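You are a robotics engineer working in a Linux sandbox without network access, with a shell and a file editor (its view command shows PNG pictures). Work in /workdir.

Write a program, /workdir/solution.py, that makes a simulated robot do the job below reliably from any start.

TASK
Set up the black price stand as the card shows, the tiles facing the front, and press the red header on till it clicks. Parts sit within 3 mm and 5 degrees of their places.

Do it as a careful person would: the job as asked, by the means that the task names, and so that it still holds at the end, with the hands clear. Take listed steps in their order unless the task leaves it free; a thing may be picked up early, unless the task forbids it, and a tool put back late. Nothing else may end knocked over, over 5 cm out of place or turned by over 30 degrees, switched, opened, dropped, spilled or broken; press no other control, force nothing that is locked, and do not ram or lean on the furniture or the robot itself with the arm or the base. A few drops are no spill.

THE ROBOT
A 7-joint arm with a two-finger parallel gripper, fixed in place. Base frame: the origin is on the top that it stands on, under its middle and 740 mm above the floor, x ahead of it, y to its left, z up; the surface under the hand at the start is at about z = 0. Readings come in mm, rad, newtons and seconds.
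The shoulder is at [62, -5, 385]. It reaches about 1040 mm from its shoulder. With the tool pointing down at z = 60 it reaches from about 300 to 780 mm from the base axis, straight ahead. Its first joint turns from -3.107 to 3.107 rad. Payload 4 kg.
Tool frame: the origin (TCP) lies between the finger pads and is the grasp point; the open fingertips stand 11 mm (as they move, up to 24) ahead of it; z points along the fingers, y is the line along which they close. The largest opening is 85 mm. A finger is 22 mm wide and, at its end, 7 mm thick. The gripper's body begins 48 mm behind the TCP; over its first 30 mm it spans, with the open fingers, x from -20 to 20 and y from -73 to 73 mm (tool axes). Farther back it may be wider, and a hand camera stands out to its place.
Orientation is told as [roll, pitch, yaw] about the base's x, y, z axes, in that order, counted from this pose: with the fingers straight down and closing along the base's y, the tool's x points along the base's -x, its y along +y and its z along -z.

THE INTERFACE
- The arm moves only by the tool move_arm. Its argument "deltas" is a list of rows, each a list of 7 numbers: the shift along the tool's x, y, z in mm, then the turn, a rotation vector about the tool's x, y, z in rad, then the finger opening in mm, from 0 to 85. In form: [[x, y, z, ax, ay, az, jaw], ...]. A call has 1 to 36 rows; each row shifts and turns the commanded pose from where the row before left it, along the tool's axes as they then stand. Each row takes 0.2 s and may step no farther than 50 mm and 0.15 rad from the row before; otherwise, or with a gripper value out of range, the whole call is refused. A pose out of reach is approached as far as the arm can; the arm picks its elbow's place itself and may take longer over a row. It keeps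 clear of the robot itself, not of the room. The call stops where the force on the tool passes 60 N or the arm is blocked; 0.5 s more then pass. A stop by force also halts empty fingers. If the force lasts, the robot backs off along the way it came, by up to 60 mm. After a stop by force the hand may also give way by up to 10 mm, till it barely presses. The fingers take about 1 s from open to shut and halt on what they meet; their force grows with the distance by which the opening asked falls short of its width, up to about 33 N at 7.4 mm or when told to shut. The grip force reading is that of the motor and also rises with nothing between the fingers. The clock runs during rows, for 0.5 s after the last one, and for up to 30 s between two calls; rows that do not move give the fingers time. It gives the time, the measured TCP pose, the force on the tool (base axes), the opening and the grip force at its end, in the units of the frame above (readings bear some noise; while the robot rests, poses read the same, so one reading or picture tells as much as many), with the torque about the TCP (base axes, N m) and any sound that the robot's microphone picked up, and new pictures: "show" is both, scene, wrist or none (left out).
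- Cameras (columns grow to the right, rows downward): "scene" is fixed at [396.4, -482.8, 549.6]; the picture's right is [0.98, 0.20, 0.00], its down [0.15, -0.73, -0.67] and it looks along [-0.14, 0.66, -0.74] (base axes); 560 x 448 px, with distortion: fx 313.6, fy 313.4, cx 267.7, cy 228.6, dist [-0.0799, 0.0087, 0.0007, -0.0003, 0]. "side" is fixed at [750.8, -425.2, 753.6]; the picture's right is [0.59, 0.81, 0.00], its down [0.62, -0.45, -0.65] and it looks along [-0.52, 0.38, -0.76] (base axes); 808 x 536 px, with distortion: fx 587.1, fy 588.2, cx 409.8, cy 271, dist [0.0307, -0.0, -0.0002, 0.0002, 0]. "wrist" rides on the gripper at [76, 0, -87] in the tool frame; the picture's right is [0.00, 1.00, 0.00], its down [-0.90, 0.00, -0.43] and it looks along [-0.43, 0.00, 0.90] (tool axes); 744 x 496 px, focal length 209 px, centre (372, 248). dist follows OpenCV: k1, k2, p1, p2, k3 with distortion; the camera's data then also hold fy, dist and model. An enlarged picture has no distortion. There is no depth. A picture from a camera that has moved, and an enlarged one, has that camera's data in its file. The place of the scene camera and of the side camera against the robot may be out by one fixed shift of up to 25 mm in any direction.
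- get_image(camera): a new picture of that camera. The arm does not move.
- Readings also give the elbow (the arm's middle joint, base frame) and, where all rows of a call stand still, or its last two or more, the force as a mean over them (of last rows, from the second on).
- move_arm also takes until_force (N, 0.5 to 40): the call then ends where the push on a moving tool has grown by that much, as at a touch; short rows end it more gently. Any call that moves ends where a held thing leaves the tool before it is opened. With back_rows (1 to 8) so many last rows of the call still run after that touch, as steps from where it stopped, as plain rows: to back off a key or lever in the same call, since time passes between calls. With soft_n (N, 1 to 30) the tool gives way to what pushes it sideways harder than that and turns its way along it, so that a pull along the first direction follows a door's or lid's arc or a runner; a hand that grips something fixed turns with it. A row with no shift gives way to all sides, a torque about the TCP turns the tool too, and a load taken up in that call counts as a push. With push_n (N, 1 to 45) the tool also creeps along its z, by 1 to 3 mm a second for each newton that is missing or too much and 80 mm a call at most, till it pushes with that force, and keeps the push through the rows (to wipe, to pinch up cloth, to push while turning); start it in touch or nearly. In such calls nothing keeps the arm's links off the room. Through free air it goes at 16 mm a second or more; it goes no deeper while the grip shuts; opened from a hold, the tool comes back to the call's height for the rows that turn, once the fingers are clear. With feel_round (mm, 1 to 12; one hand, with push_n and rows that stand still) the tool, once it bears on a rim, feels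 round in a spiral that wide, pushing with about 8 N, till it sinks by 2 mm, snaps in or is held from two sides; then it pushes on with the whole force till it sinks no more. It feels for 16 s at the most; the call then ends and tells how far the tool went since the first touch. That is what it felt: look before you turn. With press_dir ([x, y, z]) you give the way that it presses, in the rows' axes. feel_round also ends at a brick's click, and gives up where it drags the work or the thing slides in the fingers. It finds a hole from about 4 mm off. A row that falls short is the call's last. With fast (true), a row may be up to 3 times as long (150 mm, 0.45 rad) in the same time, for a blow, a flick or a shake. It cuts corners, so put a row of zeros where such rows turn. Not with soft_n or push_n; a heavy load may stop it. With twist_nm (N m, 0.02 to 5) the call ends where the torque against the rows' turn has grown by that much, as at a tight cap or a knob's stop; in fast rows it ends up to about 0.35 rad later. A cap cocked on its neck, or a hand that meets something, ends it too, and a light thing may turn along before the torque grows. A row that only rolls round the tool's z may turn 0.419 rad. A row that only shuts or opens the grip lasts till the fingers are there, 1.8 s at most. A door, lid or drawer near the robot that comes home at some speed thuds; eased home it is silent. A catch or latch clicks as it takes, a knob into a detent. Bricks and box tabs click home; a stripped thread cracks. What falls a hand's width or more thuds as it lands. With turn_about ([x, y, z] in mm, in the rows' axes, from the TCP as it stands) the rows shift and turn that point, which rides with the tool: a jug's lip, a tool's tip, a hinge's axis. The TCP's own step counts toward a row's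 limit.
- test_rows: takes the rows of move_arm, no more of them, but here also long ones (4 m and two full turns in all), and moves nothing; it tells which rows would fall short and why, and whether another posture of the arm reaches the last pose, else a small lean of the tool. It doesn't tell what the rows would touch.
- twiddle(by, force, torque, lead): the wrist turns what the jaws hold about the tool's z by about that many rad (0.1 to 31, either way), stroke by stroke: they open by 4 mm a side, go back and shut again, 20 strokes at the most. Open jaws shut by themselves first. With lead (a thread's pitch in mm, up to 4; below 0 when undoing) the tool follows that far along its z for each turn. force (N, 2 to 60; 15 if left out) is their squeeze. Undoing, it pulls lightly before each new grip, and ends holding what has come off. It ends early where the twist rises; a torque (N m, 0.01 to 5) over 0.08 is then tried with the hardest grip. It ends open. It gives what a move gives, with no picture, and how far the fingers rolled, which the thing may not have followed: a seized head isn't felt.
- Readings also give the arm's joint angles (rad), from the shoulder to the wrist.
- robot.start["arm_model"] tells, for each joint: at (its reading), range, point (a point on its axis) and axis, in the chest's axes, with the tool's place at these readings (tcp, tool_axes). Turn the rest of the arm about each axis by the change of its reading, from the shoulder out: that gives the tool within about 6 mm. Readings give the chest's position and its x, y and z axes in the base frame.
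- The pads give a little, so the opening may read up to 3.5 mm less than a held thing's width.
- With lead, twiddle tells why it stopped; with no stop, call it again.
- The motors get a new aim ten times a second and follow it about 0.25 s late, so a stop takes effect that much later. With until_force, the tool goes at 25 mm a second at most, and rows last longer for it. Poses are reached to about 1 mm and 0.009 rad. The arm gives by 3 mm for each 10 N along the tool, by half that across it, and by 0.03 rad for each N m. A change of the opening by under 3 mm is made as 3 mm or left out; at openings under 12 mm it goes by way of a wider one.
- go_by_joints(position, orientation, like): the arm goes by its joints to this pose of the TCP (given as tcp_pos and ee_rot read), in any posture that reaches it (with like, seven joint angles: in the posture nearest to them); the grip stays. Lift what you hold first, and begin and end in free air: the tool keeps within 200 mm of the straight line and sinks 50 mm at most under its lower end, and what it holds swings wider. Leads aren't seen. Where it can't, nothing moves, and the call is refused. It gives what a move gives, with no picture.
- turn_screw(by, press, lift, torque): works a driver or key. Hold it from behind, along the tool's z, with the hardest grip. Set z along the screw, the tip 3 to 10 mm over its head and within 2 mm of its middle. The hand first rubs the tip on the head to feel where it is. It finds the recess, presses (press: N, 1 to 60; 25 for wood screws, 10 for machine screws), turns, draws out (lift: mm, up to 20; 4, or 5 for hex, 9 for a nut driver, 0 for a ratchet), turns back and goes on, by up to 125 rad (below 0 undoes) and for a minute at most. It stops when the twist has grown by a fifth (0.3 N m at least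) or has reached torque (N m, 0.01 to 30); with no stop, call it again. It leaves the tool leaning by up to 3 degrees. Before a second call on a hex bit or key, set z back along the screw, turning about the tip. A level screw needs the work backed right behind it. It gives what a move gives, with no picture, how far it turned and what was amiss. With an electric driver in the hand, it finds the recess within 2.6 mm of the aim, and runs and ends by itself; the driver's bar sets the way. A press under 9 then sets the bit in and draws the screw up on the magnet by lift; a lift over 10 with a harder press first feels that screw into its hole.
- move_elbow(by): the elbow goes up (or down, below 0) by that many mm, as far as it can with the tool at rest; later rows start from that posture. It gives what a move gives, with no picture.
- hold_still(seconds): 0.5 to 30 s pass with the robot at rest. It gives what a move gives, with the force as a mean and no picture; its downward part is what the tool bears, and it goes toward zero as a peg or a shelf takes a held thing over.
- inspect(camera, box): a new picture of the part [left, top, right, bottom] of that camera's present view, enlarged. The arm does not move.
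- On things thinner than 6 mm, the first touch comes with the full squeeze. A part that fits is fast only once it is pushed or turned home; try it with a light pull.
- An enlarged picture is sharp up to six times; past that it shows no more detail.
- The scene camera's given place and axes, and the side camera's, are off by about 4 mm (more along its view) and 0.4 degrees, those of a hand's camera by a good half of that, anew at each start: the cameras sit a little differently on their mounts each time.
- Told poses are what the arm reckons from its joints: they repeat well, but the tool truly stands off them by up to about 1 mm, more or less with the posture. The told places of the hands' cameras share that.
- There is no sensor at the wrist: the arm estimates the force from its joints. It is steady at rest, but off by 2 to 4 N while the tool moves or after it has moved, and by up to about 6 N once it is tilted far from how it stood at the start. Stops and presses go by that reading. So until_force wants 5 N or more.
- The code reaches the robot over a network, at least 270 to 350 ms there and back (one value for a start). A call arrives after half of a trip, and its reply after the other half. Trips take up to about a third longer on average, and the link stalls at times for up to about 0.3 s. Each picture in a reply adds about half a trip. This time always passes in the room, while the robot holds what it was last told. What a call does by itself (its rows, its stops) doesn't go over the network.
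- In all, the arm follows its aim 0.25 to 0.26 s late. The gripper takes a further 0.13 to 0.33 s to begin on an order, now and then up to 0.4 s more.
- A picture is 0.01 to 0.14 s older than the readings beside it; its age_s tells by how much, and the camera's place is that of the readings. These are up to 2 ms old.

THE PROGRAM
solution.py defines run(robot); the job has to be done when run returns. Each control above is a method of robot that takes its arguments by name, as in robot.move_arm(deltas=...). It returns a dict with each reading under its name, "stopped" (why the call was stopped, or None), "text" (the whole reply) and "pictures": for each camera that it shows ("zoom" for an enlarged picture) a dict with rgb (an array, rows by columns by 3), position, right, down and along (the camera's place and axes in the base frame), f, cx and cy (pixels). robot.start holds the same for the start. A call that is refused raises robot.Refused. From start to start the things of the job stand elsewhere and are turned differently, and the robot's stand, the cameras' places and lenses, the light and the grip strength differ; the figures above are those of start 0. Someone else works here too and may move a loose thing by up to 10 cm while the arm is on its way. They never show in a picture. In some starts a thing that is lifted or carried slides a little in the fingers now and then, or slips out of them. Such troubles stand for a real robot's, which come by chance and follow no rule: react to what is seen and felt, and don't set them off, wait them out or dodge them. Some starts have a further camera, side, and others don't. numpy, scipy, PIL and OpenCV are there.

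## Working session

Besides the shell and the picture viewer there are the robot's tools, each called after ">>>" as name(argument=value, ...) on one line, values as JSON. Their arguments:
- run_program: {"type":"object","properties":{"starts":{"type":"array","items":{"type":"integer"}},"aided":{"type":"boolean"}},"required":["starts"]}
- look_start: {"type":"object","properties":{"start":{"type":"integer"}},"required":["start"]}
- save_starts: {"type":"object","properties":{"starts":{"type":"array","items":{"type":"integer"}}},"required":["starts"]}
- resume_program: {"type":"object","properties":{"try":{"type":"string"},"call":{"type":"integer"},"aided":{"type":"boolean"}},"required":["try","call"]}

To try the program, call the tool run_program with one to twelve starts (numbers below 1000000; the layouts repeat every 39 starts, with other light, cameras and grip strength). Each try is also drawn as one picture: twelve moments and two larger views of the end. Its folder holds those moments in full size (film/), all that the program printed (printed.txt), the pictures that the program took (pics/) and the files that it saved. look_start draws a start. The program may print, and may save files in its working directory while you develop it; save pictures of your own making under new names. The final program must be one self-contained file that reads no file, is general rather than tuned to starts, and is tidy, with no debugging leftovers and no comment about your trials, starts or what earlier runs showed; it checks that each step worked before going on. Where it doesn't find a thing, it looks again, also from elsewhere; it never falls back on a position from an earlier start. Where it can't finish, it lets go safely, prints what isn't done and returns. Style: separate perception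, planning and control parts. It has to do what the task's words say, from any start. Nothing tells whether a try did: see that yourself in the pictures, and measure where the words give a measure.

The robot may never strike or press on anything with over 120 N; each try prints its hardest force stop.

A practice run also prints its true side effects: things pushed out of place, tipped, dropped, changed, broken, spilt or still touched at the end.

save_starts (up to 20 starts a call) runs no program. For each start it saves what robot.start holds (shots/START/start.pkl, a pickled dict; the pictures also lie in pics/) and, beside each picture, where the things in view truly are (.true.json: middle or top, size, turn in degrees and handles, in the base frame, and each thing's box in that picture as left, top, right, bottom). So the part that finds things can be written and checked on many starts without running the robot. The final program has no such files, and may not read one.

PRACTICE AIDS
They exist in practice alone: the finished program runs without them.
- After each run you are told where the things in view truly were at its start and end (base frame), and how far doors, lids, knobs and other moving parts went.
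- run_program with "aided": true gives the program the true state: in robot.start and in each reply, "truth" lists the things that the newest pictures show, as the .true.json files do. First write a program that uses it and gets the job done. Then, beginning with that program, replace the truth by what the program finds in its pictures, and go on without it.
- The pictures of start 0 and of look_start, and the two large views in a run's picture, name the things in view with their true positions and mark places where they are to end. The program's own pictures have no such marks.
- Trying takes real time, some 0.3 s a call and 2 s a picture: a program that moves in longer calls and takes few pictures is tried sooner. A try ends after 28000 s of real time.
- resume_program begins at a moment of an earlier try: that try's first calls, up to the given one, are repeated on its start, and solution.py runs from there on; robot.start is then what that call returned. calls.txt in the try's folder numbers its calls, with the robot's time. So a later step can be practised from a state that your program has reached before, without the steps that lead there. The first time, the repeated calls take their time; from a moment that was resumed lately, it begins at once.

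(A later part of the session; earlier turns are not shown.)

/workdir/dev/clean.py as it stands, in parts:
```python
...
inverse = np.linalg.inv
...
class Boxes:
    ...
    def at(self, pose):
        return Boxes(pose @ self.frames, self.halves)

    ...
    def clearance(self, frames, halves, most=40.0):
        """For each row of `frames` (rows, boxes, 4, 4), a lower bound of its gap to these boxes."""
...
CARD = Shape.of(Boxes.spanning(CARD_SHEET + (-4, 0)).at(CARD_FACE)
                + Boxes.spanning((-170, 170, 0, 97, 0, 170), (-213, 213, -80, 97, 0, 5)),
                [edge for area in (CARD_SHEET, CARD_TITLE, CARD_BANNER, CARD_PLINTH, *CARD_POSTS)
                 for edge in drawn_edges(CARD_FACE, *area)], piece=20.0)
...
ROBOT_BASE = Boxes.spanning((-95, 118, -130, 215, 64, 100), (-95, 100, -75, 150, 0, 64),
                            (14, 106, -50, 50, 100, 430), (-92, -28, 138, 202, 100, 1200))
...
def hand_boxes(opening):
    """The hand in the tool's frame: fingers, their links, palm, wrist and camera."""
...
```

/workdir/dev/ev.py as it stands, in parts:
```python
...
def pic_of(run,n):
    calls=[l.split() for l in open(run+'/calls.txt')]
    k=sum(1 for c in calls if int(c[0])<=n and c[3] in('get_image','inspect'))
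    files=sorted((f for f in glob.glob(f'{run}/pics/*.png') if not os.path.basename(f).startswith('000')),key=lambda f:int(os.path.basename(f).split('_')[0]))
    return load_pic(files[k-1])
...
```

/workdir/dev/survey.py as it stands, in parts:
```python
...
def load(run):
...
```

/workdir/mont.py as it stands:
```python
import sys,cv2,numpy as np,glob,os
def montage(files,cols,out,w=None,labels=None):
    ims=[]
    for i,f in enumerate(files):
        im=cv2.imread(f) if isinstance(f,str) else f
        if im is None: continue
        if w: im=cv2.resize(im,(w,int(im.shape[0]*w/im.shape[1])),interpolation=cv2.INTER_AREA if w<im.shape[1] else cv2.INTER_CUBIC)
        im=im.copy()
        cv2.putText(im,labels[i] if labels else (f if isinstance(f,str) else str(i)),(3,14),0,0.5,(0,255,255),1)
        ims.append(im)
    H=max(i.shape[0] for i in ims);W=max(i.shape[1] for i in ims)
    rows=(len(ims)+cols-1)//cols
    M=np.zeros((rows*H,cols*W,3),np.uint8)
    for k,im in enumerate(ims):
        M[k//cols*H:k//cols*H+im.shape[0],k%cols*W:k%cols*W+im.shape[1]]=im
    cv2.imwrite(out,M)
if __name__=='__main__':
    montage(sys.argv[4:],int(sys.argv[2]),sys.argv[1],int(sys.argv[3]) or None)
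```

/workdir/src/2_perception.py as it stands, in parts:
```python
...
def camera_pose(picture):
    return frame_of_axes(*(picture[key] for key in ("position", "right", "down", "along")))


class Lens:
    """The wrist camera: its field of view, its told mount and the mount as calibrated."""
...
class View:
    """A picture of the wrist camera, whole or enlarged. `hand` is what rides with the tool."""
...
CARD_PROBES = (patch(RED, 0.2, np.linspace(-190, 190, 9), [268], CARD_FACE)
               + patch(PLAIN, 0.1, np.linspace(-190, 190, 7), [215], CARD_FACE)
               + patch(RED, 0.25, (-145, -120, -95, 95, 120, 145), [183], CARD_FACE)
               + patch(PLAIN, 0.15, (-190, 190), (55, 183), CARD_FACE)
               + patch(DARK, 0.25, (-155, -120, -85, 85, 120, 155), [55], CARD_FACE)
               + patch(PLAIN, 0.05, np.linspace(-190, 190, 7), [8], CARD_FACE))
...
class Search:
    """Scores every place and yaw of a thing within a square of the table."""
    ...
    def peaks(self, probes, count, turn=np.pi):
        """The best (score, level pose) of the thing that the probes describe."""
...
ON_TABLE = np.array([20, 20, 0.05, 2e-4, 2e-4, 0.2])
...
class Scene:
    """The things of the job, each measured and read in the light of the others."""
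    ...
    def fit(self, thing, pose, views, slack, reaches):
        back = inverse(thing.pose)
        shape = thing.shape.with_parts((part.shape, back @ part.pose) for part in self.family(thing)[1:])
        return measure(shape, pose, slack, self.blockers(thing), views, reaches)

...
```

```bash
cd /workdir && cat dev/recorder.py; cat ts.sh tr.sh; ls dev
```

```text
# ---------------- dev only: tracing ----------------
import pickle as _pickle, time as _time, traceback as _tb
np.set_printoptions(precision=2, suppress=True, linewidth=200)
_LOG = open("trace.txt", "w") if __name__ != "solution" else None
_REC = dict(events=[]); _TRUTH = {}; _N = [0]
def _say(*a):
    if _LOG: print(f"[{_N[0]:3d}]", *a, file=_LOG, flush=True)
def _p(pose):
    return "(%.1f %.1f %.1f y%.1f t%.1f)" % (*pose[:3, 3], np.degrees(np.arctan2(pose[1, 0], pose[0, 0])), np.degrees(np.arccos(np.clip(pose[2, 2], -1, 1))))
def _near(pose, shape):
    best = None
    c = carry(pose, np.array([0, 0, {STAND: 42, HOLDER: 9}.get(shape, 0)], float))
    key = {STAND: "stand", HOLDER: "holder", HEADER: "header", CARD: "card"}.get(shape, " tile")
    for t in _TRUTH.get("now") or []:
        if key in t["name"] and "centre" in t:
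            d = c - t["centre"]
            if best is None or np.linalg.norm(d) < np.linalg.norm(best[0]): best = d, t
    if best is None: return ""
    d, t = best
    return "err[%.1f %.1f %.1f y%.1f tilt%s]" % (*(d @ level(0, 0, np.radians(t["yaw"]))[:3, :3]), (np.degrees(np.arctan2(pose[1, 0], pose[0, 0])) - t["yaw"] + 90) % 180 - 90, t.get("tilt"))
def _kind(shape):
    return {STAND: "stand", HOLDER: "holder", HEADER: "header", CARD: "card", TILE: "tile"}.get(shape, "?")
def _wrap(cls, name, after=None, before=None):
    raw = cls.__dict__[name]; f = getattr(cls, name)
    def g(*a, **k):
        if before: before(*a, **k)
        r = f(*a, **k)
        if after: after(r, *a, **k)
        return r
    setattr(cls, name, staticmethod(g) if isinstance(raw, staticmethod) else g)
_LAST = {}
_align = align
def align(fits, reaches, lens=None):
    _align(fits, reaches, lens); _LAST["fit"] = fits[-1]
def _fit():
    f = _LAST["fit"]; return "m%.2f/%d tw%s" % (f.match, f.seen, np.r_[f.twist[:3], np.degrees(f.twist[3:])])
def _call_after(r, self, name, **k):
    _N[0] += 1
    if r.get("truth"): _TRUTH["now"] = r["truth"]
    if name in ("get_image", "inspect"): return
    _say("   ", name, {a: b for a, b in k.items() if a not in ("deltas", "like", "position", "orientation")}, np.array(r["tcp_pos"]), "F", np.array(r["force"]), "w", r["gripper_width"], "STOP " + str(r["stopped"]) if r["stopped"] else "", "HEARD " + str(r["heard"]) if r.get("heard") else "")
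def _ev(kind, thing, views, **more):
    _REC["events"].append(dict(n=_N[0], kind=kind, shape=_kind(thing.shape), pose=thing.pose.copy(), truth=_TRUTH.get("now"), tools=[v.tool for v in views], **more))
_wrap(Arm, "call", _call_after)
def _aimed(r, a, *x, **k):
    t = x[1] if len(x) > 1 and np.ndim(x[1]) == 2 else x[0]
    _say("        off", (a.pose - t)[:3, 3], np.degrees(Rotation.from_matrix(a.pose[:3, :3] @ t[:3, :3].T).as_rotvec()))
_wrap(Arm, "go", _aimed); _wrap(Arm, "move", _aimed)
def _things(s, t): return [(_kind(o.shape), o.pose, o is t, o.carrier is t) for o in s.everything if o in s.things or o is t or o.carrier is t]
def _hand(): j = _JOB[0]; return dict(lens=j.scene.lens.twist, opening=j.arm.opening, grip=j.grip, held=j.held and _kind(j.held.shape))
_wrap(Scene, "standing_candidates", lambda r, s, t, se: _say("candidates", t.name, " ".join(_p(p) for p in r[:4])))
def _tumbled(r, s, t, v, area):
    _say("tumbled", t.name, " ".join(_p(p) + _near(p, t.shape) for p in r[:3]))
    _ev("tumbled", t, v, ns=[x.n for x in v], area=(area.frames, area.halves), things=_things(s, t), found=r, **_hand())
_wrap(Scene, "tumbled_candidates", _tumbled)
_wrap(Arm, "look", lambda v, *a: setattr(v, "n", _N[0]))
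_wrap(Scene, "settle", lambda r, s, t, v: _say("settle", t.name, r, _p(t.pose), _fit(), _near(t.pose, t.shape), "lens", s.lens.twist[:3], np.degrees(s.lens.twist[3:])),
      lambda s, t, v: _ev("settle", t, v, ns=[x.n for x in v], things=_things(s, t), **_hand()))
_wrap(Scene, "confirm", lambda r, s, t, v: _say("confirm", t.name, r, _p(t.pose), _fit(), _near(t.pose, t.shape)),
      lambda s, t, v: _ev("confirm", t, [v], things=_things(s, t), **_hand()))
_wrap(Scene, "has_gone", lambda r, s, t, v: r and _say("GONE", t.name, _fit()))
def _inhand(r, s, t, v):
    d = inverse(t.pose) @ r
    _say("in_hand", t.name, "moved", t.pose[:3, :3].T @ (r - t.pose)[:3, 3], "%.1f" % np.degrees(apart(t.pose, r)[1]), "wide:", _fit(), _near(r, t.shape))
_wrap(Scene, "in_hand", _inhand, lambda s, t, v: _ev("in_hand", t, [v], things=_things(s, t), **{**_hand(), "held": None}))
_wrap(Scene, "read", lambda r, s, t, v: (t.carrier and t.carrier.shape is HOLDER) or _say("read", t.name, t.is_read, _p(t.pose)))
_wrap(Reader, "right_way_round", lambda r, s, t: t.shape is TILE and t.glyphs and _say("   evidence", np.array([s.evidence(t, t.pose @ frame(turn=np.pi * a)) for a in (0 * X, X, Y, Z)])))
_wrap(Planner, "next_move", lambda m, s, t, *a: _say("move" if len(a) < 3 else "  put", t.name, _p(t.pose), "->", _p(m.goal), "cost %.1f w%d" % (m.cost, m.width), "lean %.0f/%.0f" % tuple(np.degrees(np.arccos(np.clip(-(p @ m.grip)[2, 2], -1, 1))) for p in (t.pose, m.goal)), "grip", m.grip[:3, 3]))
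_wrap(Planner, "assignment", lambda r, s, tiles, signs, *a: _say("likeness", [sorted((round(float(likeness(g, t.glyphs)), 2) if t.glyphs else 0 for t in tiles), reverse=True)[:3] for g in signs]))
_JOB = []
_wrap(Job, "__init__", lambda r, j, robot: _JOB.append(j))
_wrap(Job, "recover", None, lambda j, t: _say("RECOVER", t))
_run = run
def run(robot):
    t = _time.process_time()
    try:
        _run(robot)
    finally:
        print("calls", _N[0], "cpu %.0f" % (_time.process_time() - t))
        _pickle.dump(_REC, open("rec.pkl", "wb"))
#!/bin/bash
# short trace
W=300 ./tr.sh $1 ${2:-0} ${3:-9999} | grep -v "move_arm {}\|move_arm uf.*w [0-9.]*  $\|confirm.*True\|hold_still\|in_hand\|evidence\|read .* True" | sed 's/ lens \[.*//; s/ tw\[[^]]*\]//' | cut -c1-${W:-190}
#!/bin/bash
# tr.sh RUN from to [all]
d=$(ls -d /workdir/runs/*$1 | tail -1)
awk -v a=${2:-0} -v b=${3:-9999} '{n=substr($0,2,index($0,"]")-2)+0; if(n>=a&&n<=b) print}' $d/trace.txt | if [ -z "$4" ]; then grep -v "  off \|go_by_joints {}.*[0-9]  $"; else cat; fi | sed 's/; the commanded pose now lies on the row.s line, as far along as the tool got//; s/the force on the tool changed by as much as was asked/touch/; s/{.until_force.: /uf/' | cut -c1-${W:-200}
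base.py
cardview.py
cardview2.py
clean.py
collect.py
e1.py
e2.py
e3.py
edit.py
ev.py
ex.py
inhand.py
kin.py
layouts.py
meas.py
mk_hand.py
recorder.py
show.py
stats.py
survey.py
t10.py
t11.py
t12.py
t2.py
t3.py
t4.py
t5.py
t6.py
t7.py
t8.py
t9.py
t_conf.py
t_edge.py
t_hand.py
t_hand2.py
t_hand3.py
t_hand4.py
t_merit.py
t_plan.py
t_pole.py
t_x.py
t_zoom.py
world.py
x_drop.py
x_pole.py
x_refuse.py
```

```bash
cd /workdir && python3 -c "
from PIL import Image
import glob
fs=['runs/023_start38/pics/%s.png'%n for n in ('000_scene','003_wrist','006_wrist','009_wrist','014_wrist','017_wrist')]
W=Image.new('RGB',(744*2,496*3))
for i,f in enumerate(fs): W.paste(Image.open(f).convert('RGB'),(744*(i%2),496*(i//2)))
W.save('tmp/m.png')
"; cat runs/023_start38/printed.txt | head -20
```

```text
Trying again, as the card was not found.
Trying again, as the card was not found.
Trying again, as the card was not found.
Trying again, as the card was not found.
Trying again, as the card was not found.
Trying again, as the card was not found.
Trying again, as the card was not found.
Trying again, as the card was not found.
Trying again, as the card was not found.
Trying again, as the card was not found.
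Trying again, as the card was not found.
Trying again, as the card was not found.
Stopped, as the card was not found: 4 of the tiles still to be set, the header not pressed on.
calls 100 cpu 21
```

View /workdir/tmp/m.png

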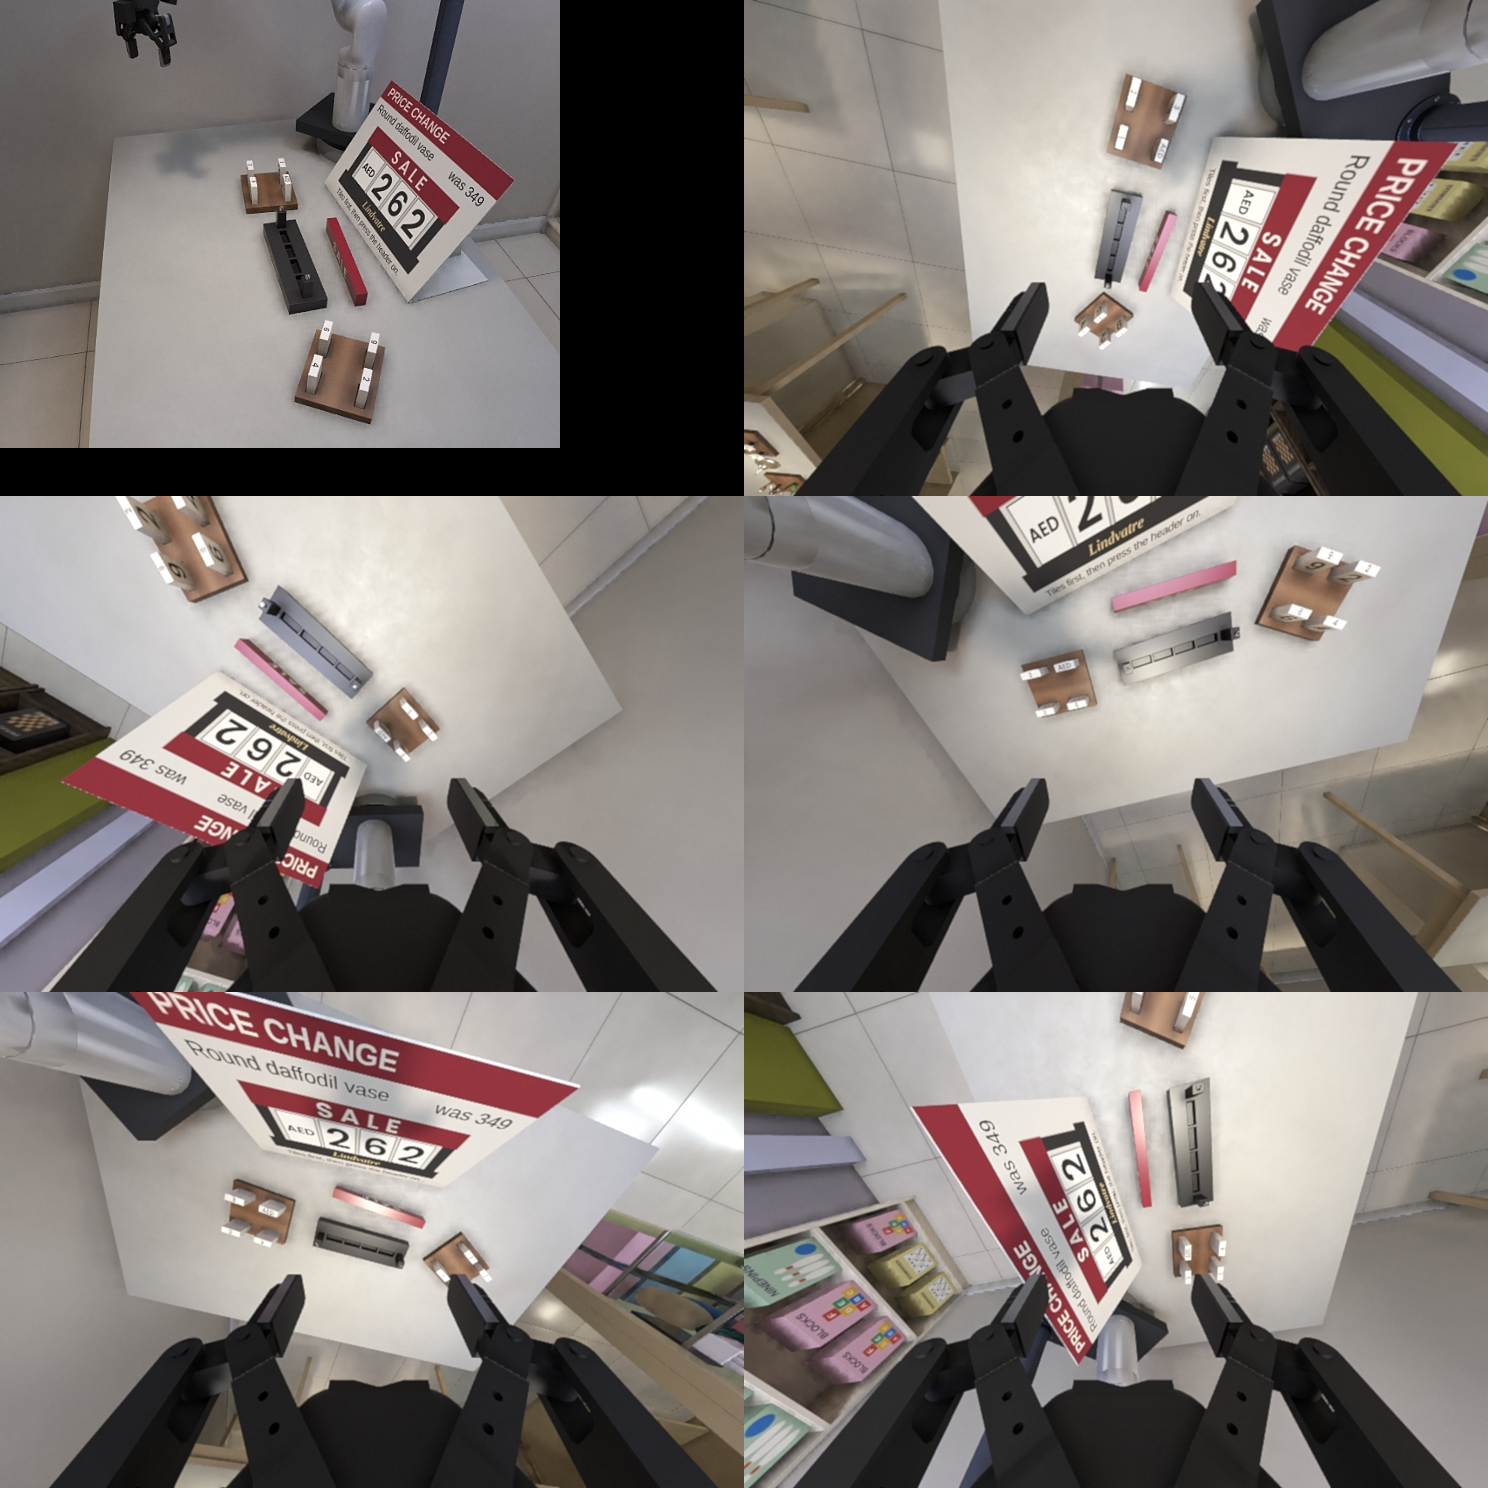

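```bash
cd /workdir/dev && cat inhand.py | head -40; cat > t_c38.py <<'E'
from survey import *
run='/workdir/runs/023_start38'
ps=[pic_of(run,n) for n in (3,6,9)]
import json
p0=pic_of(run,0) if 0 else None
told=load('/workdir/runs/023_start37')['told']
lens=Lens(ps[0],camera_pose(ps[0])@inverse(told)); S=Scene(lens)
views=[View(p,lens,hand_boxes(85)) for p in ps]
search=Search(views,views[-1].tool[:3,3],600,6,ROBOT_BASE)
for score,spot in search.peaks(CARD_PROBES,4,2*np.pi):
    b=CARD.solids.at(spot)
    f=S.fit(S.card,spot,views,ON_TABLE,(14,9,5,3))
    print(score,spot[:2,3],np.degrees(np.arctan2(spot[1,0],spot[0,0])),[ROBOT_BASE.clearance(b.frames[None,k:k+1],b.halves[k:k+1])[0] for k in range(3)],f.match)
E
OMP_NUM_THREADS=1 python3 t_c38.py
```

```text
from ev import *
from mont import montage
def scene_of(e,lens):
    S=Scene(lens); me=None; S.everything=[]
    for k,p,m,fam in e['things']:
        t=Thing(k,SH[k],p,is_found=True); S.everything.append(t); t.fam=fam
        if m: me=t
    for t in S.everything:
        if t.fam: t.carrier=me
    return S,me
if __name__=='__main__':
    run=rundir(sys.argv[1]); ns=[int(a) for a in sys.argv[2:]]
    ims=[];L=[]
    for e in events(run):
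        if e['n'] in ns and e['n'] not in L:
            v=view_of(run,e); S,me=scene_of(e,v.lens)
            if e['kind']=='in_hand':
                me.pose=e['pose']
                ims.append(draw(bgr(v),v,me.shape,S.in_hand(me,v),blockers=S.blockers(me),margin=0.5))
            else:
                im=bgr(v)
                for t in S.family(me): draw(im,v,t.shape,t.pose,blockers=boxes_of(o for o in S.things if o is not t))
                ims.append(im)
            L.append(e['n'])
    montage(ims,min(3,len(ims)) if len(ims)!=4 else 2,'/workdir/tmp/m.png',600,[str(n) for n in L])
0.8742911 [271.04 246.49] 51.42857142857143 [np.float64(40.0), np.float64(-28.789799827056527), np.float64(-5.0)] 0.4921052631578947
0.50945103 [145.04  66.49] 53.40659340659341 [np.float64(-92.81734552694559), np.float64(-100.0), np.float64(-5.0)] 0.4129032258064516
0.44320935 [235.04 186.49] 57.36263736263736 [np.float64(-28.46884525511493), np.float64(-56.32707141404947), np.float64(-5.0)] 0.41160949868073876
0.39675876 [109.04 108.49] 29.670329670329668 [np.float64(-101.87788625114354), np.float64(-100.0), np.float64(-5.0)] 0.45414847161572053
```

```bash
cd /workdir && cat runs/023_start33/printed.txt; grep -n "RECOVER\|move header\|put header" runs/023_start33/trace.txt | cut -c1-170 | head -30
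```

```text
Trying again, as the header is not where it was.
Stopped, as the header is not where it was: 0 of the tiles still to be set, the header not pressed on.
calls 298 cpu 66
206:[113] move header (482.1 17.9 11.1 y57.8 t90.0) -> (550.0 110.0 114.0 y45.0 t90.0) cost 26.1 w36 lean 30/60 grip [12.56 21.76  0.  ]
220:[122]   put header (480.6 17.0 116.6 y58.0 t90.2) -> (490.0 20.0 114.0 y45.0 t90.0) cost 23.1 w36 lean 30/60 grip [12.58 20.87  0.4 ]
237:[132] move header (490.0 19.8 114.0 y-138.3 t90.1) -> (446.4 169.2 91.6 y47.1 t0.1) cost 10.6 w22 lean 60/30 grip [10.62  0.   18.39]
257:[144]   put header (489.3 19.0 219.2 y130.0 t90.0) -> (446.4 169.2 91.6 y47.1 t0.1) cost 3.8 w22 lean 60/30 grip [14.89 -0.45 18.54]
288:[162] RECOVER the header is not where it was
317:[184] move header (386.0 103.5 100.9 y47.0 t4.7) -> (446.6 169.0 91.6 y47.2 t0.1) cost 0.8 w22 lean 5/0 grip [-0.    0.   16.24]
331:[193]   put header (387.3 104.3 135.9 y47.0 t4.7) -> (446.6 169.0 91.6 y47.2 t0.1) cost 0.4 w22 lean 5/0 grip [ 0.63  0.35 15.5 ]
```

```bash
cd /workdir && W=230 ./tr.sh 023_start33 112 240
```

```text
[113] confirm stand True (446.5 169.0 -0.4 y-132.9 t0.1) m0.95/218 tw[-0.16 -0.4  -0.39 -0.11 -0.02 -0.15] err[-0.4 0.2 -0.4 y0.1 tilt0]
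[113] confirm tile True (399.1 118.8 42.7 y-134.1 t0.1) m0.97/32 tw[-0.37  0.21  0.01 -0.    0.   -1.15] err[-0.7 -0.5 -0.3 y-1.1 tilt0]
[113] confirm tile True (430.3 152.7 42.6 y-133.4 t0.1) m1.00/26 tw[-0.5   0.38  0.   -0.    0.   -0.47] err[0.1 0.4 -0.4 y-0.4 tilt0]
[113] confirm tile True (492.7 220.2 42.5 y-132.2 t0.1) m1.00/32 tw[-0.68  0.55  0.01  0.   -0.    0.67] err[0.0 -0.3 -0.5 y0.8 tilt0]
[113] confirm tile True (461.9 186.5 42.6 y-132.4 t0.1) m0.96/26 tw[-0.24  0.51  0.01  0.   -0.    0.46] err[-0.3 -0.4 -0.4 y0.6 tilt0]
[113]    evidence [ 0.49  0.    0.   -0.43]
[113] read tile True (399.1 118.8 42.7 y-134.1 t0.1)
[113]    evidence [0.48 0.   0.   0.08]
[113] read tile True (430.3 152.7 42.6 y-133.4 t0.1)
[113]    evidence [-0.69  0.    0.   -0.5 ]
[113] read tile True (492.7 220.2 42.5 y-132.2 t0.1)
[113]    evidence [ 0.49  0.    0.   -0.5 ]
[113] read tile True (461.9 186.5 42.6 y-132.4 t0.1)
[113] move header (482.1 17.9 11.1 y57.8 t90.0) -> (550.0 110.0 114.0 y45.0 t90.0) cost 26.1 w36 lean 30/60 grip [12.56 21.76  0.  ]
[114]     move_arm {} [395.2 216.3 189.9] F [ 0.  -1.7  3.6] w 51.7  
[116] confirm header True (481.2 17.4 10.9 y57.8 t90.0) m1.00/39 tw[-0.91 -0.47 -0.08 -0.    0.01 -0.03] err[-0.9 0.4 -0.1 y-0.2 tilt90]
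[117]     move_arm uf10.0} [496.   40.3  58.7] F [0.7 1.4 0.5] w 51.7  
[118] confirm header True (481.0 17.2 10.9 y57.8 t90.0) m1.00/33 tw[-0.24 -0.22 -0.09 -0.    0.    0.01] err[-1.2 0.5 -0.1 y-0.2 tilt90]
[119]     move_arm uf10.0} [488.1  28.   32.3] F [0.3 0.1 0. ] w 51.7  
[120]     move_arm {} [487.7  27.9  32.5] F [-0.2  0.5 -0.2] w 36.1  
[121]     move_arm uf15.0} [487.3  27.6 138.2] F [ 0.2 -0.9 -0.5] w 36.1  
[122] in_hand header moved [0.11 0.71 0.02] 0.1 wide: m1.00/23 tw[-0.81 -0.05 -0.61 -0.    0.11  0.02] err[-0.2 0.3 0.3 y-0.1 tilt90]
[122]   put header (480.6 17.0 116.6 y58.0 t90.2) -> (490.0 20.0 114.0 y45.0 t90.0) cost 23.1 w36 lean 30/60 grip [12.58 20.87  0.4 ]
[125] in_hand header moved [-0.34 -0.02 -0.11] 0.0 wide: m1.00/23 tw[ 0.28  0.02  0.41  0.01 -0.36 -0.01] err[0.2 0.5 -1.3 y-89.1 tilt90]
[126]     move_arm uf15.0} [474.9  34.9 148.6] F [-1.3  2.4  0.4] w 36.1  
[127] in_hand header moved [-0.15 -0.02  0.07] 0.0 wide: m1.00/23 tw[-0.07 -0.04 -0.06 -0.01 -0.02 -0.01] err[0.2 1.5 -0.5 y-74.2 tilt90]
[128]     move_arm uf15.0} [474.9  34.8 147. ] F [-1.1  2.8  0.1] w 36.1  
[129]     move_arm uf10.0} [475.   34.  126.3] F [-1.7  2.   1.9] w 36.1 STOP stopped in row 18: touch 
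[130]     move_arm {} [475.   34.  126.2] F [-2.   2.   1.7] w 52.4  
[131]     move_arm uf10.0} [428.6  80.2 164.4] F [-1.1  2.   1.1] w 52.4  
[132] confirm header True (490.0 19.8 114.0 y-138.3 t90.1) m1.00/39 tw[ 0.03 -0.22 -0.    0.05 -0.06  0.01] err[-1.2 0.4 -0.0 y-13.3 tilt90]
[132] move header (490.0 19.8 114.0 y-138.3 t90.1) -> (446.4 169.2 91.6 y47.1 t0.1) cost 10.6 w22 lean 60/30 grip [10.62  0.   18.39]
[133]     move_arm {} [428.7  79.9 164.2] F [-0.9  2.   1. ] w 38.5  
[138] confirm header True (489.8 19.2 113.8 y129.2 t90.0) m1.00/38 tw[-0.18 -0.55 -0.19 -0.04 -0.04 -0.08] err[-0.7 0.6 -0.2 y74.2 tilt90]
[139]     move_arm uf10.0} [458.6 -11.8 139.1] F [-3.5  1.3  0.5] w 38.5  
[140] confirm header True (489.7 18.8 113.8 y113.0 t90.0) m1.00/30 tw[-0.11 -0.42 -0.23 -0.02 -0.01  0.  ] err[-0.3 0.7 -0.2 y58.0 tilt90]
[141]     move_arm uf10.0} [476.7   5.8 124.2] F [-3.6 -1.3  1.6] w 38.5  
[142]     move_arm {} [476.5   5.6 124.3] F [-3.8 -1.4  1.9] w 22.0  
[143]     move_arm uf15.0} [476.    5.8 229.7] F [-4.   1.7 -1.2] w 22.0  
[144] in_hand header moved [-4.62  0.19  0.  ] 0.0 wide: m0.90/21 tw[ 0.35 -0.01  1.07 -0.02 -0.92 -0.  ] err[0.1 0.2 79.5 y-25.5 tilt90]
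[144]   put header (489.3 19.0 219.2 y130.0 t90.0) -> (446.4 169.2 91.6 y47.1 t0.1) cost 3.8 w22 lean 60/30 grip [14.89 -0.45 18.54]
[149] confirm stand True (446.1 169.4 -0.2 y-133.0 t0.0) m1.00/18 tw[-0.4   0.38 -0.15  0.   -0.   -0.11] err[-0.3 -0.2 -0.2 y-0.0 tilt0]
[150] in_hand header moved [-0.    0.16  0.58] 0.0 wide: m0.90/21 tw[ 0.08 -0.2   3.1  -0.01  1.06  0.11] err[80.0 0.2 0.4 y0.1 tilt0]
[151]     move_arm uf15.0} [457.1 180.1 131.3] F [2.4 0.6 0. ] w 22.0  
[152] confirm stand True (446.0 169.0 -0.0 y-133.1 t0.0) m1.00/19 tw[-0.08 -0.4  -0.02 -0.    0.   -0.08] err[-0.0 -0.0 -0.0 y-0.1 tilt0]
[153] in_hand header moved [-0.    0.16  0.24] 0.1 wide: m0.90/21 tw[ 0.09 -0.27  3.26 -0.01  1.14  0.15] err[79.5 0.5 0.9 y0.1 tilt0]
[154]     move_arm uf15.0} [456.4 179.9 129.8] F [2.5 0.8 0.7] w 22.0  
[155]     move_arm uf10.0} [456.2 179.5 111.7] F [1.5 0.8 3.3] w 22.0 STOP stopped in row 16: touch 
[156]     move_arm {} [456.1 179.3 111.2] F [0.8 0.  0.4] w 38.1  
[157]     move_arm uf10.0} [482.3 205.8 176.8] F [ 1.4 -1.3 -0.3] w 38.1  
[158] confirm stand True (446.1 169.6 0.1 y-132.9 t0.2) m0.88/68 tw[0.12 0.55 0.07 0.09 0.13 0.2 ] err[-0.5 -0.2 0.1 y0.1 tilt0]
[158] confirm header True (446.4 169.4 92.1 y47.2 t0.2) m0.74/38 tw[ 0.08 -0.07  0.   -0.    0.    0.08] err[80.5 0.7 -7.9 y0.2 tilt5]
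[159]     move_arm {} [482.2 206.3 176.5] F [ 1.7 -1.   0.2] w 0.0  
[162] confirm stand True (446.5 169.1 -0.4 y-132.8 t0.1) m0.80/56 tw[ 0.38 -0.44 -0.36  0.07  0.1   0.1 ] err[-0.4 0.4 -0.4 y0.2 tilt0]
[162] confirm header False (446.6 169.0 91.6 y47.2 t0.1) m0.45/22 tw[ 1.37  1.11 -0.   -0.    0.   -1.42] err[80.4 0.3 -8.4 y0.2 tilt5]
[162] RECOVER the header is not where it was
[163]     move_arm {} [446.6 169.3 171. ] F [ 1.4 -0.1  1.5] w 29.9  
[170] tumbled header (436.0 172.5 48.9 y46.7 t86.3)err[75.7 10.5 -51.1 y-0.3 tilt5] (383.3 109.5 83.7 y48.1 t167.6)err[-6.3 6.1 -16.3 y1.1 tilt5] (383.5 105.1 104.2 y47.0 t165.6)err[-9.4 2.8 4.2 y-0.0 tilt5]
[174] settle header False (436.0 172.5 48.9 y46.7 t86.3) m0.54/90 tw[ 0.92  1.01 -7.77  1.1   3.11  0.58] err[75.7 10.5 -51.1 y-0.3 tilt5] lens [0.26 0.38 4.04] [-0.55  0.12  0.06]
[178] settle header False (383.3 109.5 83.7 y48.1 t167.6) m0.45/120 tw[-2.24 -0.23 -0.88 -1.7  -4.95  0.21] err[-6.3 6.1 -16.3 y1.1 tilt5] lens [0.26 0.38 4.04] [-0.55  0.12  0.06]
[184] settle header True (386.0 103.5 100.9 y47.0 t175.3) m0.89/134 tw[  2.46  -1.5   -3.32  -8.86 -10.01   1.15] err[-8.8 0.0 0.9 y-0.0 tilt5] lens [0.26 0.38 4.04] [-0.55  0.12  0.06]
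[184] read header True (386.0 103.5 100.9 y47.0 t4.7)
[184] move header (386.0 103.5 100.9 y47.0 t4.7) -> (446.6 169.0 91.6 y47.2 t0.1) cost 0.8 w22 lean 5/0 grip [-0.    0.   16.24]
[185]     move_arm {} [383.  104.5 189.6] F [1.3 1.6 0.8] w 38.1  
[187] confirm header True (386.9 104.3 100.9 y47.0 t4.7) m0.95/42 tw[ 0.93  0.75 -0.02 -0.01  0.    0.  ] err[-7.6 -0.2 0.9 y-0.0 tilt5]
[188]     move_arm uf10.0} [389.9 107.5 146.6] F [-2.1 -0.6  1.6] w 38.1  
[189] confirm header True (387.2 104.6 101.1 y46.9 t4.7) m0.94/34 tw[ 0.28  0.31  0.21 -0.    0.   -0.04] err[-7.2 -0.2 1.1 y-0.1 tilt5]
[190]     move_arm uf10.0} [388.1 105.5 116.8] F [-0.6  0.8  3.2] w 38.1  
[191]     move_arm {} [388.  105.6 117. ] F [-0.4  1.   3.2] w 22.0  
[192]     move_arm uf15.0} [388.2 105.2 151.8] F [-0.5 -0.3 -0.3] w 22.0  
[193] in_hand header moved [-0.03 -0.06  0.34] 0.1 wide: m1.00/18 tw[-0.01 -0.01  0.22 -0.   -0.18  0.01] err[-7.4 -0.5 1.2 y-0.1 tilt5]
[193]   put header (387.3 104.3 135.9 y47.0 t4.7) -> (446.6 169.0 91.6 y47.2 t0.1) cost 0.4 w22 lean 5/0 grip [ 0.63  0.35 15.5 ]
[196] confirm stand True (446.6 169.1 0.0 y-132.8 t0.0) m1.00/26 tw[ 0.08 -0.07  0.04 -0.01  0.01 -0.02] err[-0.4 0.4 0.0 y0.2 tilt0]
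[197] in_hand header moved [-0.01 -0.2  -7.17] 0.1 wide: m1.00/20 tw[ 0.01  0.06 -1.51  0.   -1.3  -0.02] err[-7.4 -0.5 -1.7 y0.3 tilt1]
[198]     move_arm uf15.0} [446.9 169.6 137.1] F [-0.2 -0.8  1.8] w 22.0  
[199] confirm stand True (446.4 169.2 -0.0 y-132.8 t0.0) m1.00/26 tw[-0.11  0.1  -0.04 -0.01  0.01 -0.  ] err[-0.4 0.2 -0.0 y0.2 tilt0]
[200] in_hand header moved [-0.   -0.14 -0.09] 0.1 wide: m1.00/19 tw[ 0.01  0.04 -1.8   0.   -1.22 -0.01] err[-7.3 -0.2 -0.9 y0.3 tilt1]
[201]     move_arm uf15.0} [446.7 169.8 134.5] F [ 0.  -1.3  1.1] w 22.0  
[202]     move_arm uf10.0} [447.  170.6 124.1] F [-0.1 -0.9  1.1] w 22.0 STOP stopped in row 13: touch 
[203]     move_arm {'push_n': 10.0, 'feel_round': 4, 'press_dir': [-0.015999317342071415, -0.0019997426722988786, 0.9998700029873043]} [450.3 173.3 117.9] F [-0.7  2.1  5.9] w 22.0 STOP stopped in row 4: it sank and bears again, o
[204]     move_arm {} [450.5 173.4 117.7] F [-1.4  1.8  2.9] w 38.1  
[205]     move_arm uf10.0} [448.5 171.2 193.2] F [-1.8 -1.2  0.2] w 38.1  
[206] confirm stand True (446.3 169.1 0.1 y-132.8 t0.2) m0.93/86 tw[-0.15 -0.08  0.13  0.14  0.15  0.03] err[-0.3 0.3 0.1 y0.2 tilt0]
[206] confirm header True (446.6 168.8 92.1 y47.3 t0.2) m0.86/42 tw[ 0.08 -0.1   0.    0.   -0.    0.1 ] err[-14.6 -0.8 -5.9 y0.3 tilt3]
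[207]     move_arm {} [448.3 171.2 192.7] F [-1.7 -1.3  0.3] w 0.0  
[209] confirm stand True (446.5 169.0 0.2 y-132.8 t0.1) m0.96/56 tw[ 0.18 -0.05  0.21  0.07  0.06 -0.04] err[-0.3 0.4 0.2 y0.2 tilt0]
[209] confirm header True (446.8 168.7 92.2 y47.4 t0.1) m0.91/22 tw[ 0.25 -0.23  0.    0.   -0.    0.19] err[-14.5 -1.0 -5.8 y0.4 tilt3]
[210]     move_arm uf10.0} [446.7 168.5 146.4] F [-1.   0.1  2.1] w 0.0  
[211]     move_arm uf30} [446.5 168.  139.3] F [-1.  -0.7  1.5] w 0.0 STOP stopped in row 15: touch 
[212]     move_arm {} [447.3 169.8 140.7] F [ 0.1 -0.4 -1.2] w 0.0  
[213]     move_arm uf40} [446.8 169.1 139.3] F [-0.4  0.3  2.5] w 0.0 STOP stopped in row 14: touch 
[214]     move_arm {} [446.7 168.9 140.4] F [-0.9  2.1  0.4] w 0.0  
[215]     move_arm {} [447.2 169.3 170.8] F [-0.3 -0.4 -0.4] w 0.0  
[216]     move_arm {} [447.2 169.2 170.6] F [-0.3 -0.5 -0.4] w 0.0  
[218] confirm stand True (446.5 169.2 0.0 y-132.8 t0.1) m0.96/56 tw[-0.01  0.15  0.03  0.09  0.09  0.03] err[-0.4 0.3 0.0 y0.2 tilt0]
[218] confirm header True (446.7 168.9 92.0 y47.3 t0.1) m0.91/22 tw[ 0.14 -0.13  0.    0.   -0.    0.06] err[-15.1 -0.1 -6.0 y0.3 tilt3]
[219]     move_arm uf10.0} [446.9 168.9 146.2] F [ 0.5 -1.   2.8] w 0.0  
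[220]     move_arm uf30} [446.7 169.  139.1] F [-0.1 -1.3  3.5] w 0.0 STOP stopped in row 15: touch 
[221]     move_arm {} [446.4 169.  141.2] F [ 0.  -1.1  0.5] w 0.0  
[222]     move_arm uf40} [446.4 168.8 139.4] F [ 0.  -1.4  3. ] w 0.0 STOP stopped in row 14: touch 
[223]     move_arm {} [446.9 168.6 140.4] F [ 0.6 -1.6  1.1] w 0.0  
[224]     move_arm {} [446.5 168.3 170.6] F [ 0.2 -0.4  1.1] w 0.0  
[225]     move_arm {} [446.7 168.5 170.7] F [ 0.  -0.5  1.1] w 0.0  
[227] confirm stand True (446.5 169.2 0.2 y-132.8 t0.1) m0.95/56 tw[ 0.03  0.01  0.16  0.09  0.09 -0.03] err[-0.5 0.3 0.2 y0.2 tilt0]
[227] confirm header True (446.9 168.8 92.2 y47.4 t0.1) m0.91/22 tw[ 0.27 -0.25  0.    0.   -0.    0.21] err[-15.1 -0.3 -5.8 y0.4 tilt3]
[228]     move_arm uf10.0} [446.6 169.2 146.6] F [ 0.7 -1.   1.4] w 0.0  
[229]     move_arm uf30} [446.3 168.9 139.2] F [0.2 0.8 3.8] w 0.0 STOP stopped in row 15: touch 
[230]     move_arm {} [446.7 168.8 140.5] F [0.9 0.4 2. ] w 0.0  
[231]     move_arm uf40} [447.3 168.7 139.6] F [ 0.  -1.1  4.3] w 0.0 STOP stopped in row 15: touch 
[232]     move_arm {} [446.5 169.  140.5] F [1.7 0.5 2.3] w 0.0  
[233]     move_arm {} [446.8 169.1 170.6] F [-0.7 -0.2  1.7] w 0.0  
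[234]     move_arm {} [446.6 169.2 170.3] F [-0.9 -0.2  1.6] w 0.0  
[236] confirm stand True (446.5 169.1 0.1 y-132.8 t0.2) m0.96/56 tw[ 0.04 -0.07  0.1   0.12  0.12  0.  ] err[-0.4 0.4 0.1 y0.2 tilt0]
[236] confirm header True (447.0 168.6 92.1 y47.4 t0.2) m0.91/22 tw[ 0.32 -0.29  0.    0.   -0.    0.21] err[-15.1 -0.5 -5.9 y0.4 tilt3]
[237]     move_arm uf10.0} [446.7 169.1 146.3] F [-0.3 -3.   2.3] w 0.0  
[238]     move_arm uf30} [446.6 168.9 139.5] F [ 0.5 -2.7  1.8] w 0.0 STOP stopped in row 15: touch 
[239]     move_arm {} [447.  169.1 140.3] F [ 1.5 -2.4 -0.5] w 0.0  
[240]     move_arm uf40} [446.9 168.3 139.3] F [-0.4 -1.9  2.7] w 0.0 STOP stopped in row 15: touch 
```

View /workdir/runs/023_start33/film.png

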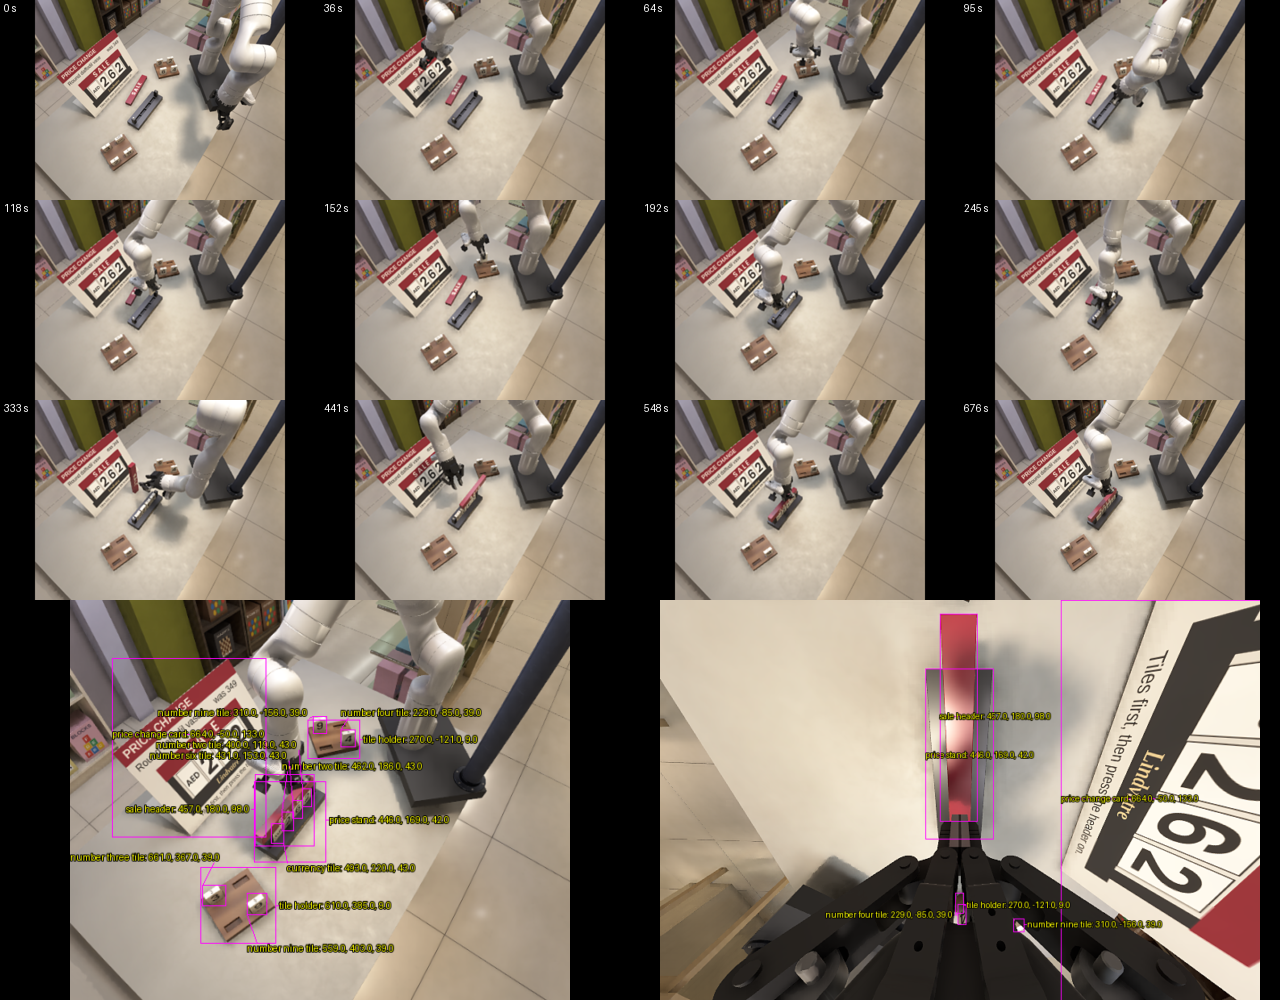

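```bash
cd /workdir/dev && OMP_NUM_THREADS=1 python3 inhand.py 023_start33 144 150 158 184 197 206 209; cat ev.py
```

```text
import sys,json,glob,pickle,time,os
sys.path.insert(0,'/workdir')
import numpy as np
from clean import *
import clean
np.set_printoptions(precision=2,suppress=True,linewidth=170)
SH=dict(stand=STAND,holder=HOLDER,header=HEADER,card=CARD,tile=TILE)
def load_pic(f):
    p={k:(np.array(v) if isinstance(v,list) else v) for k,v in json.load(open(f[:-4]+'.json')).items()}
    p['rgb']=cv2.imread(f)[...,::-1].copy(); return p
def pic_of(run,n):
    calls=[l.split() for l in open(run+'/calls.txt')]
    k=sum(1 for c in calls if int(c[0])<=n and c[3] in('get_image','inspect'))
    files=sorted((f for f in glob.glob(f'{run}/pics/*.png') if not os.path.basename(f).startswith('000')),key=lambda f:int(os.path.basename(f).split('_')[0]))
    return load_pic(files[k-1])
def events(run): return pickle.load(open(run+'/rec.pkl','rb'))['events']
def view_of(run,e,load=True):
    p=pic_of(run,e['n']); lens=Lens(p,e['tools'][0]); lens.correct(e['lens'])
    w=load_pic(run+'/pics/000_wrist.png') if os.path.exists(run+'/pics/000_wrist.png') else None
    hand=hand_boxes(e['opening'])
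    if load and e.get('held'): hand=hand+SH[e['held']].solids.at(inverse(e['grip']))
    return View(p,lens,hand)
def draw(img,view,shape,pose,col=(0,255,0),blockers=Boxes(),margin=2.0):
    f=Fit(shape,pose,ON_TABLE,blockers,[view],hand_margin=margin)
    for pc in f.visible_pieces(view):
        u=view.pixels(pc)-0.5
        cv2.line(img,tuple((u[0]*16).astype(int)),tuple((u[-1]*16).astype(int)),col,1,cv2.LINE_AA,4)
    return img
def bgr(view): return view.rgb[...,::-1].astype(np.uint8).copy()
def rundir(a): return a if '/' in a else sorted(glob.glob(f'/workdir/runs/*{a}'))[-1]
```

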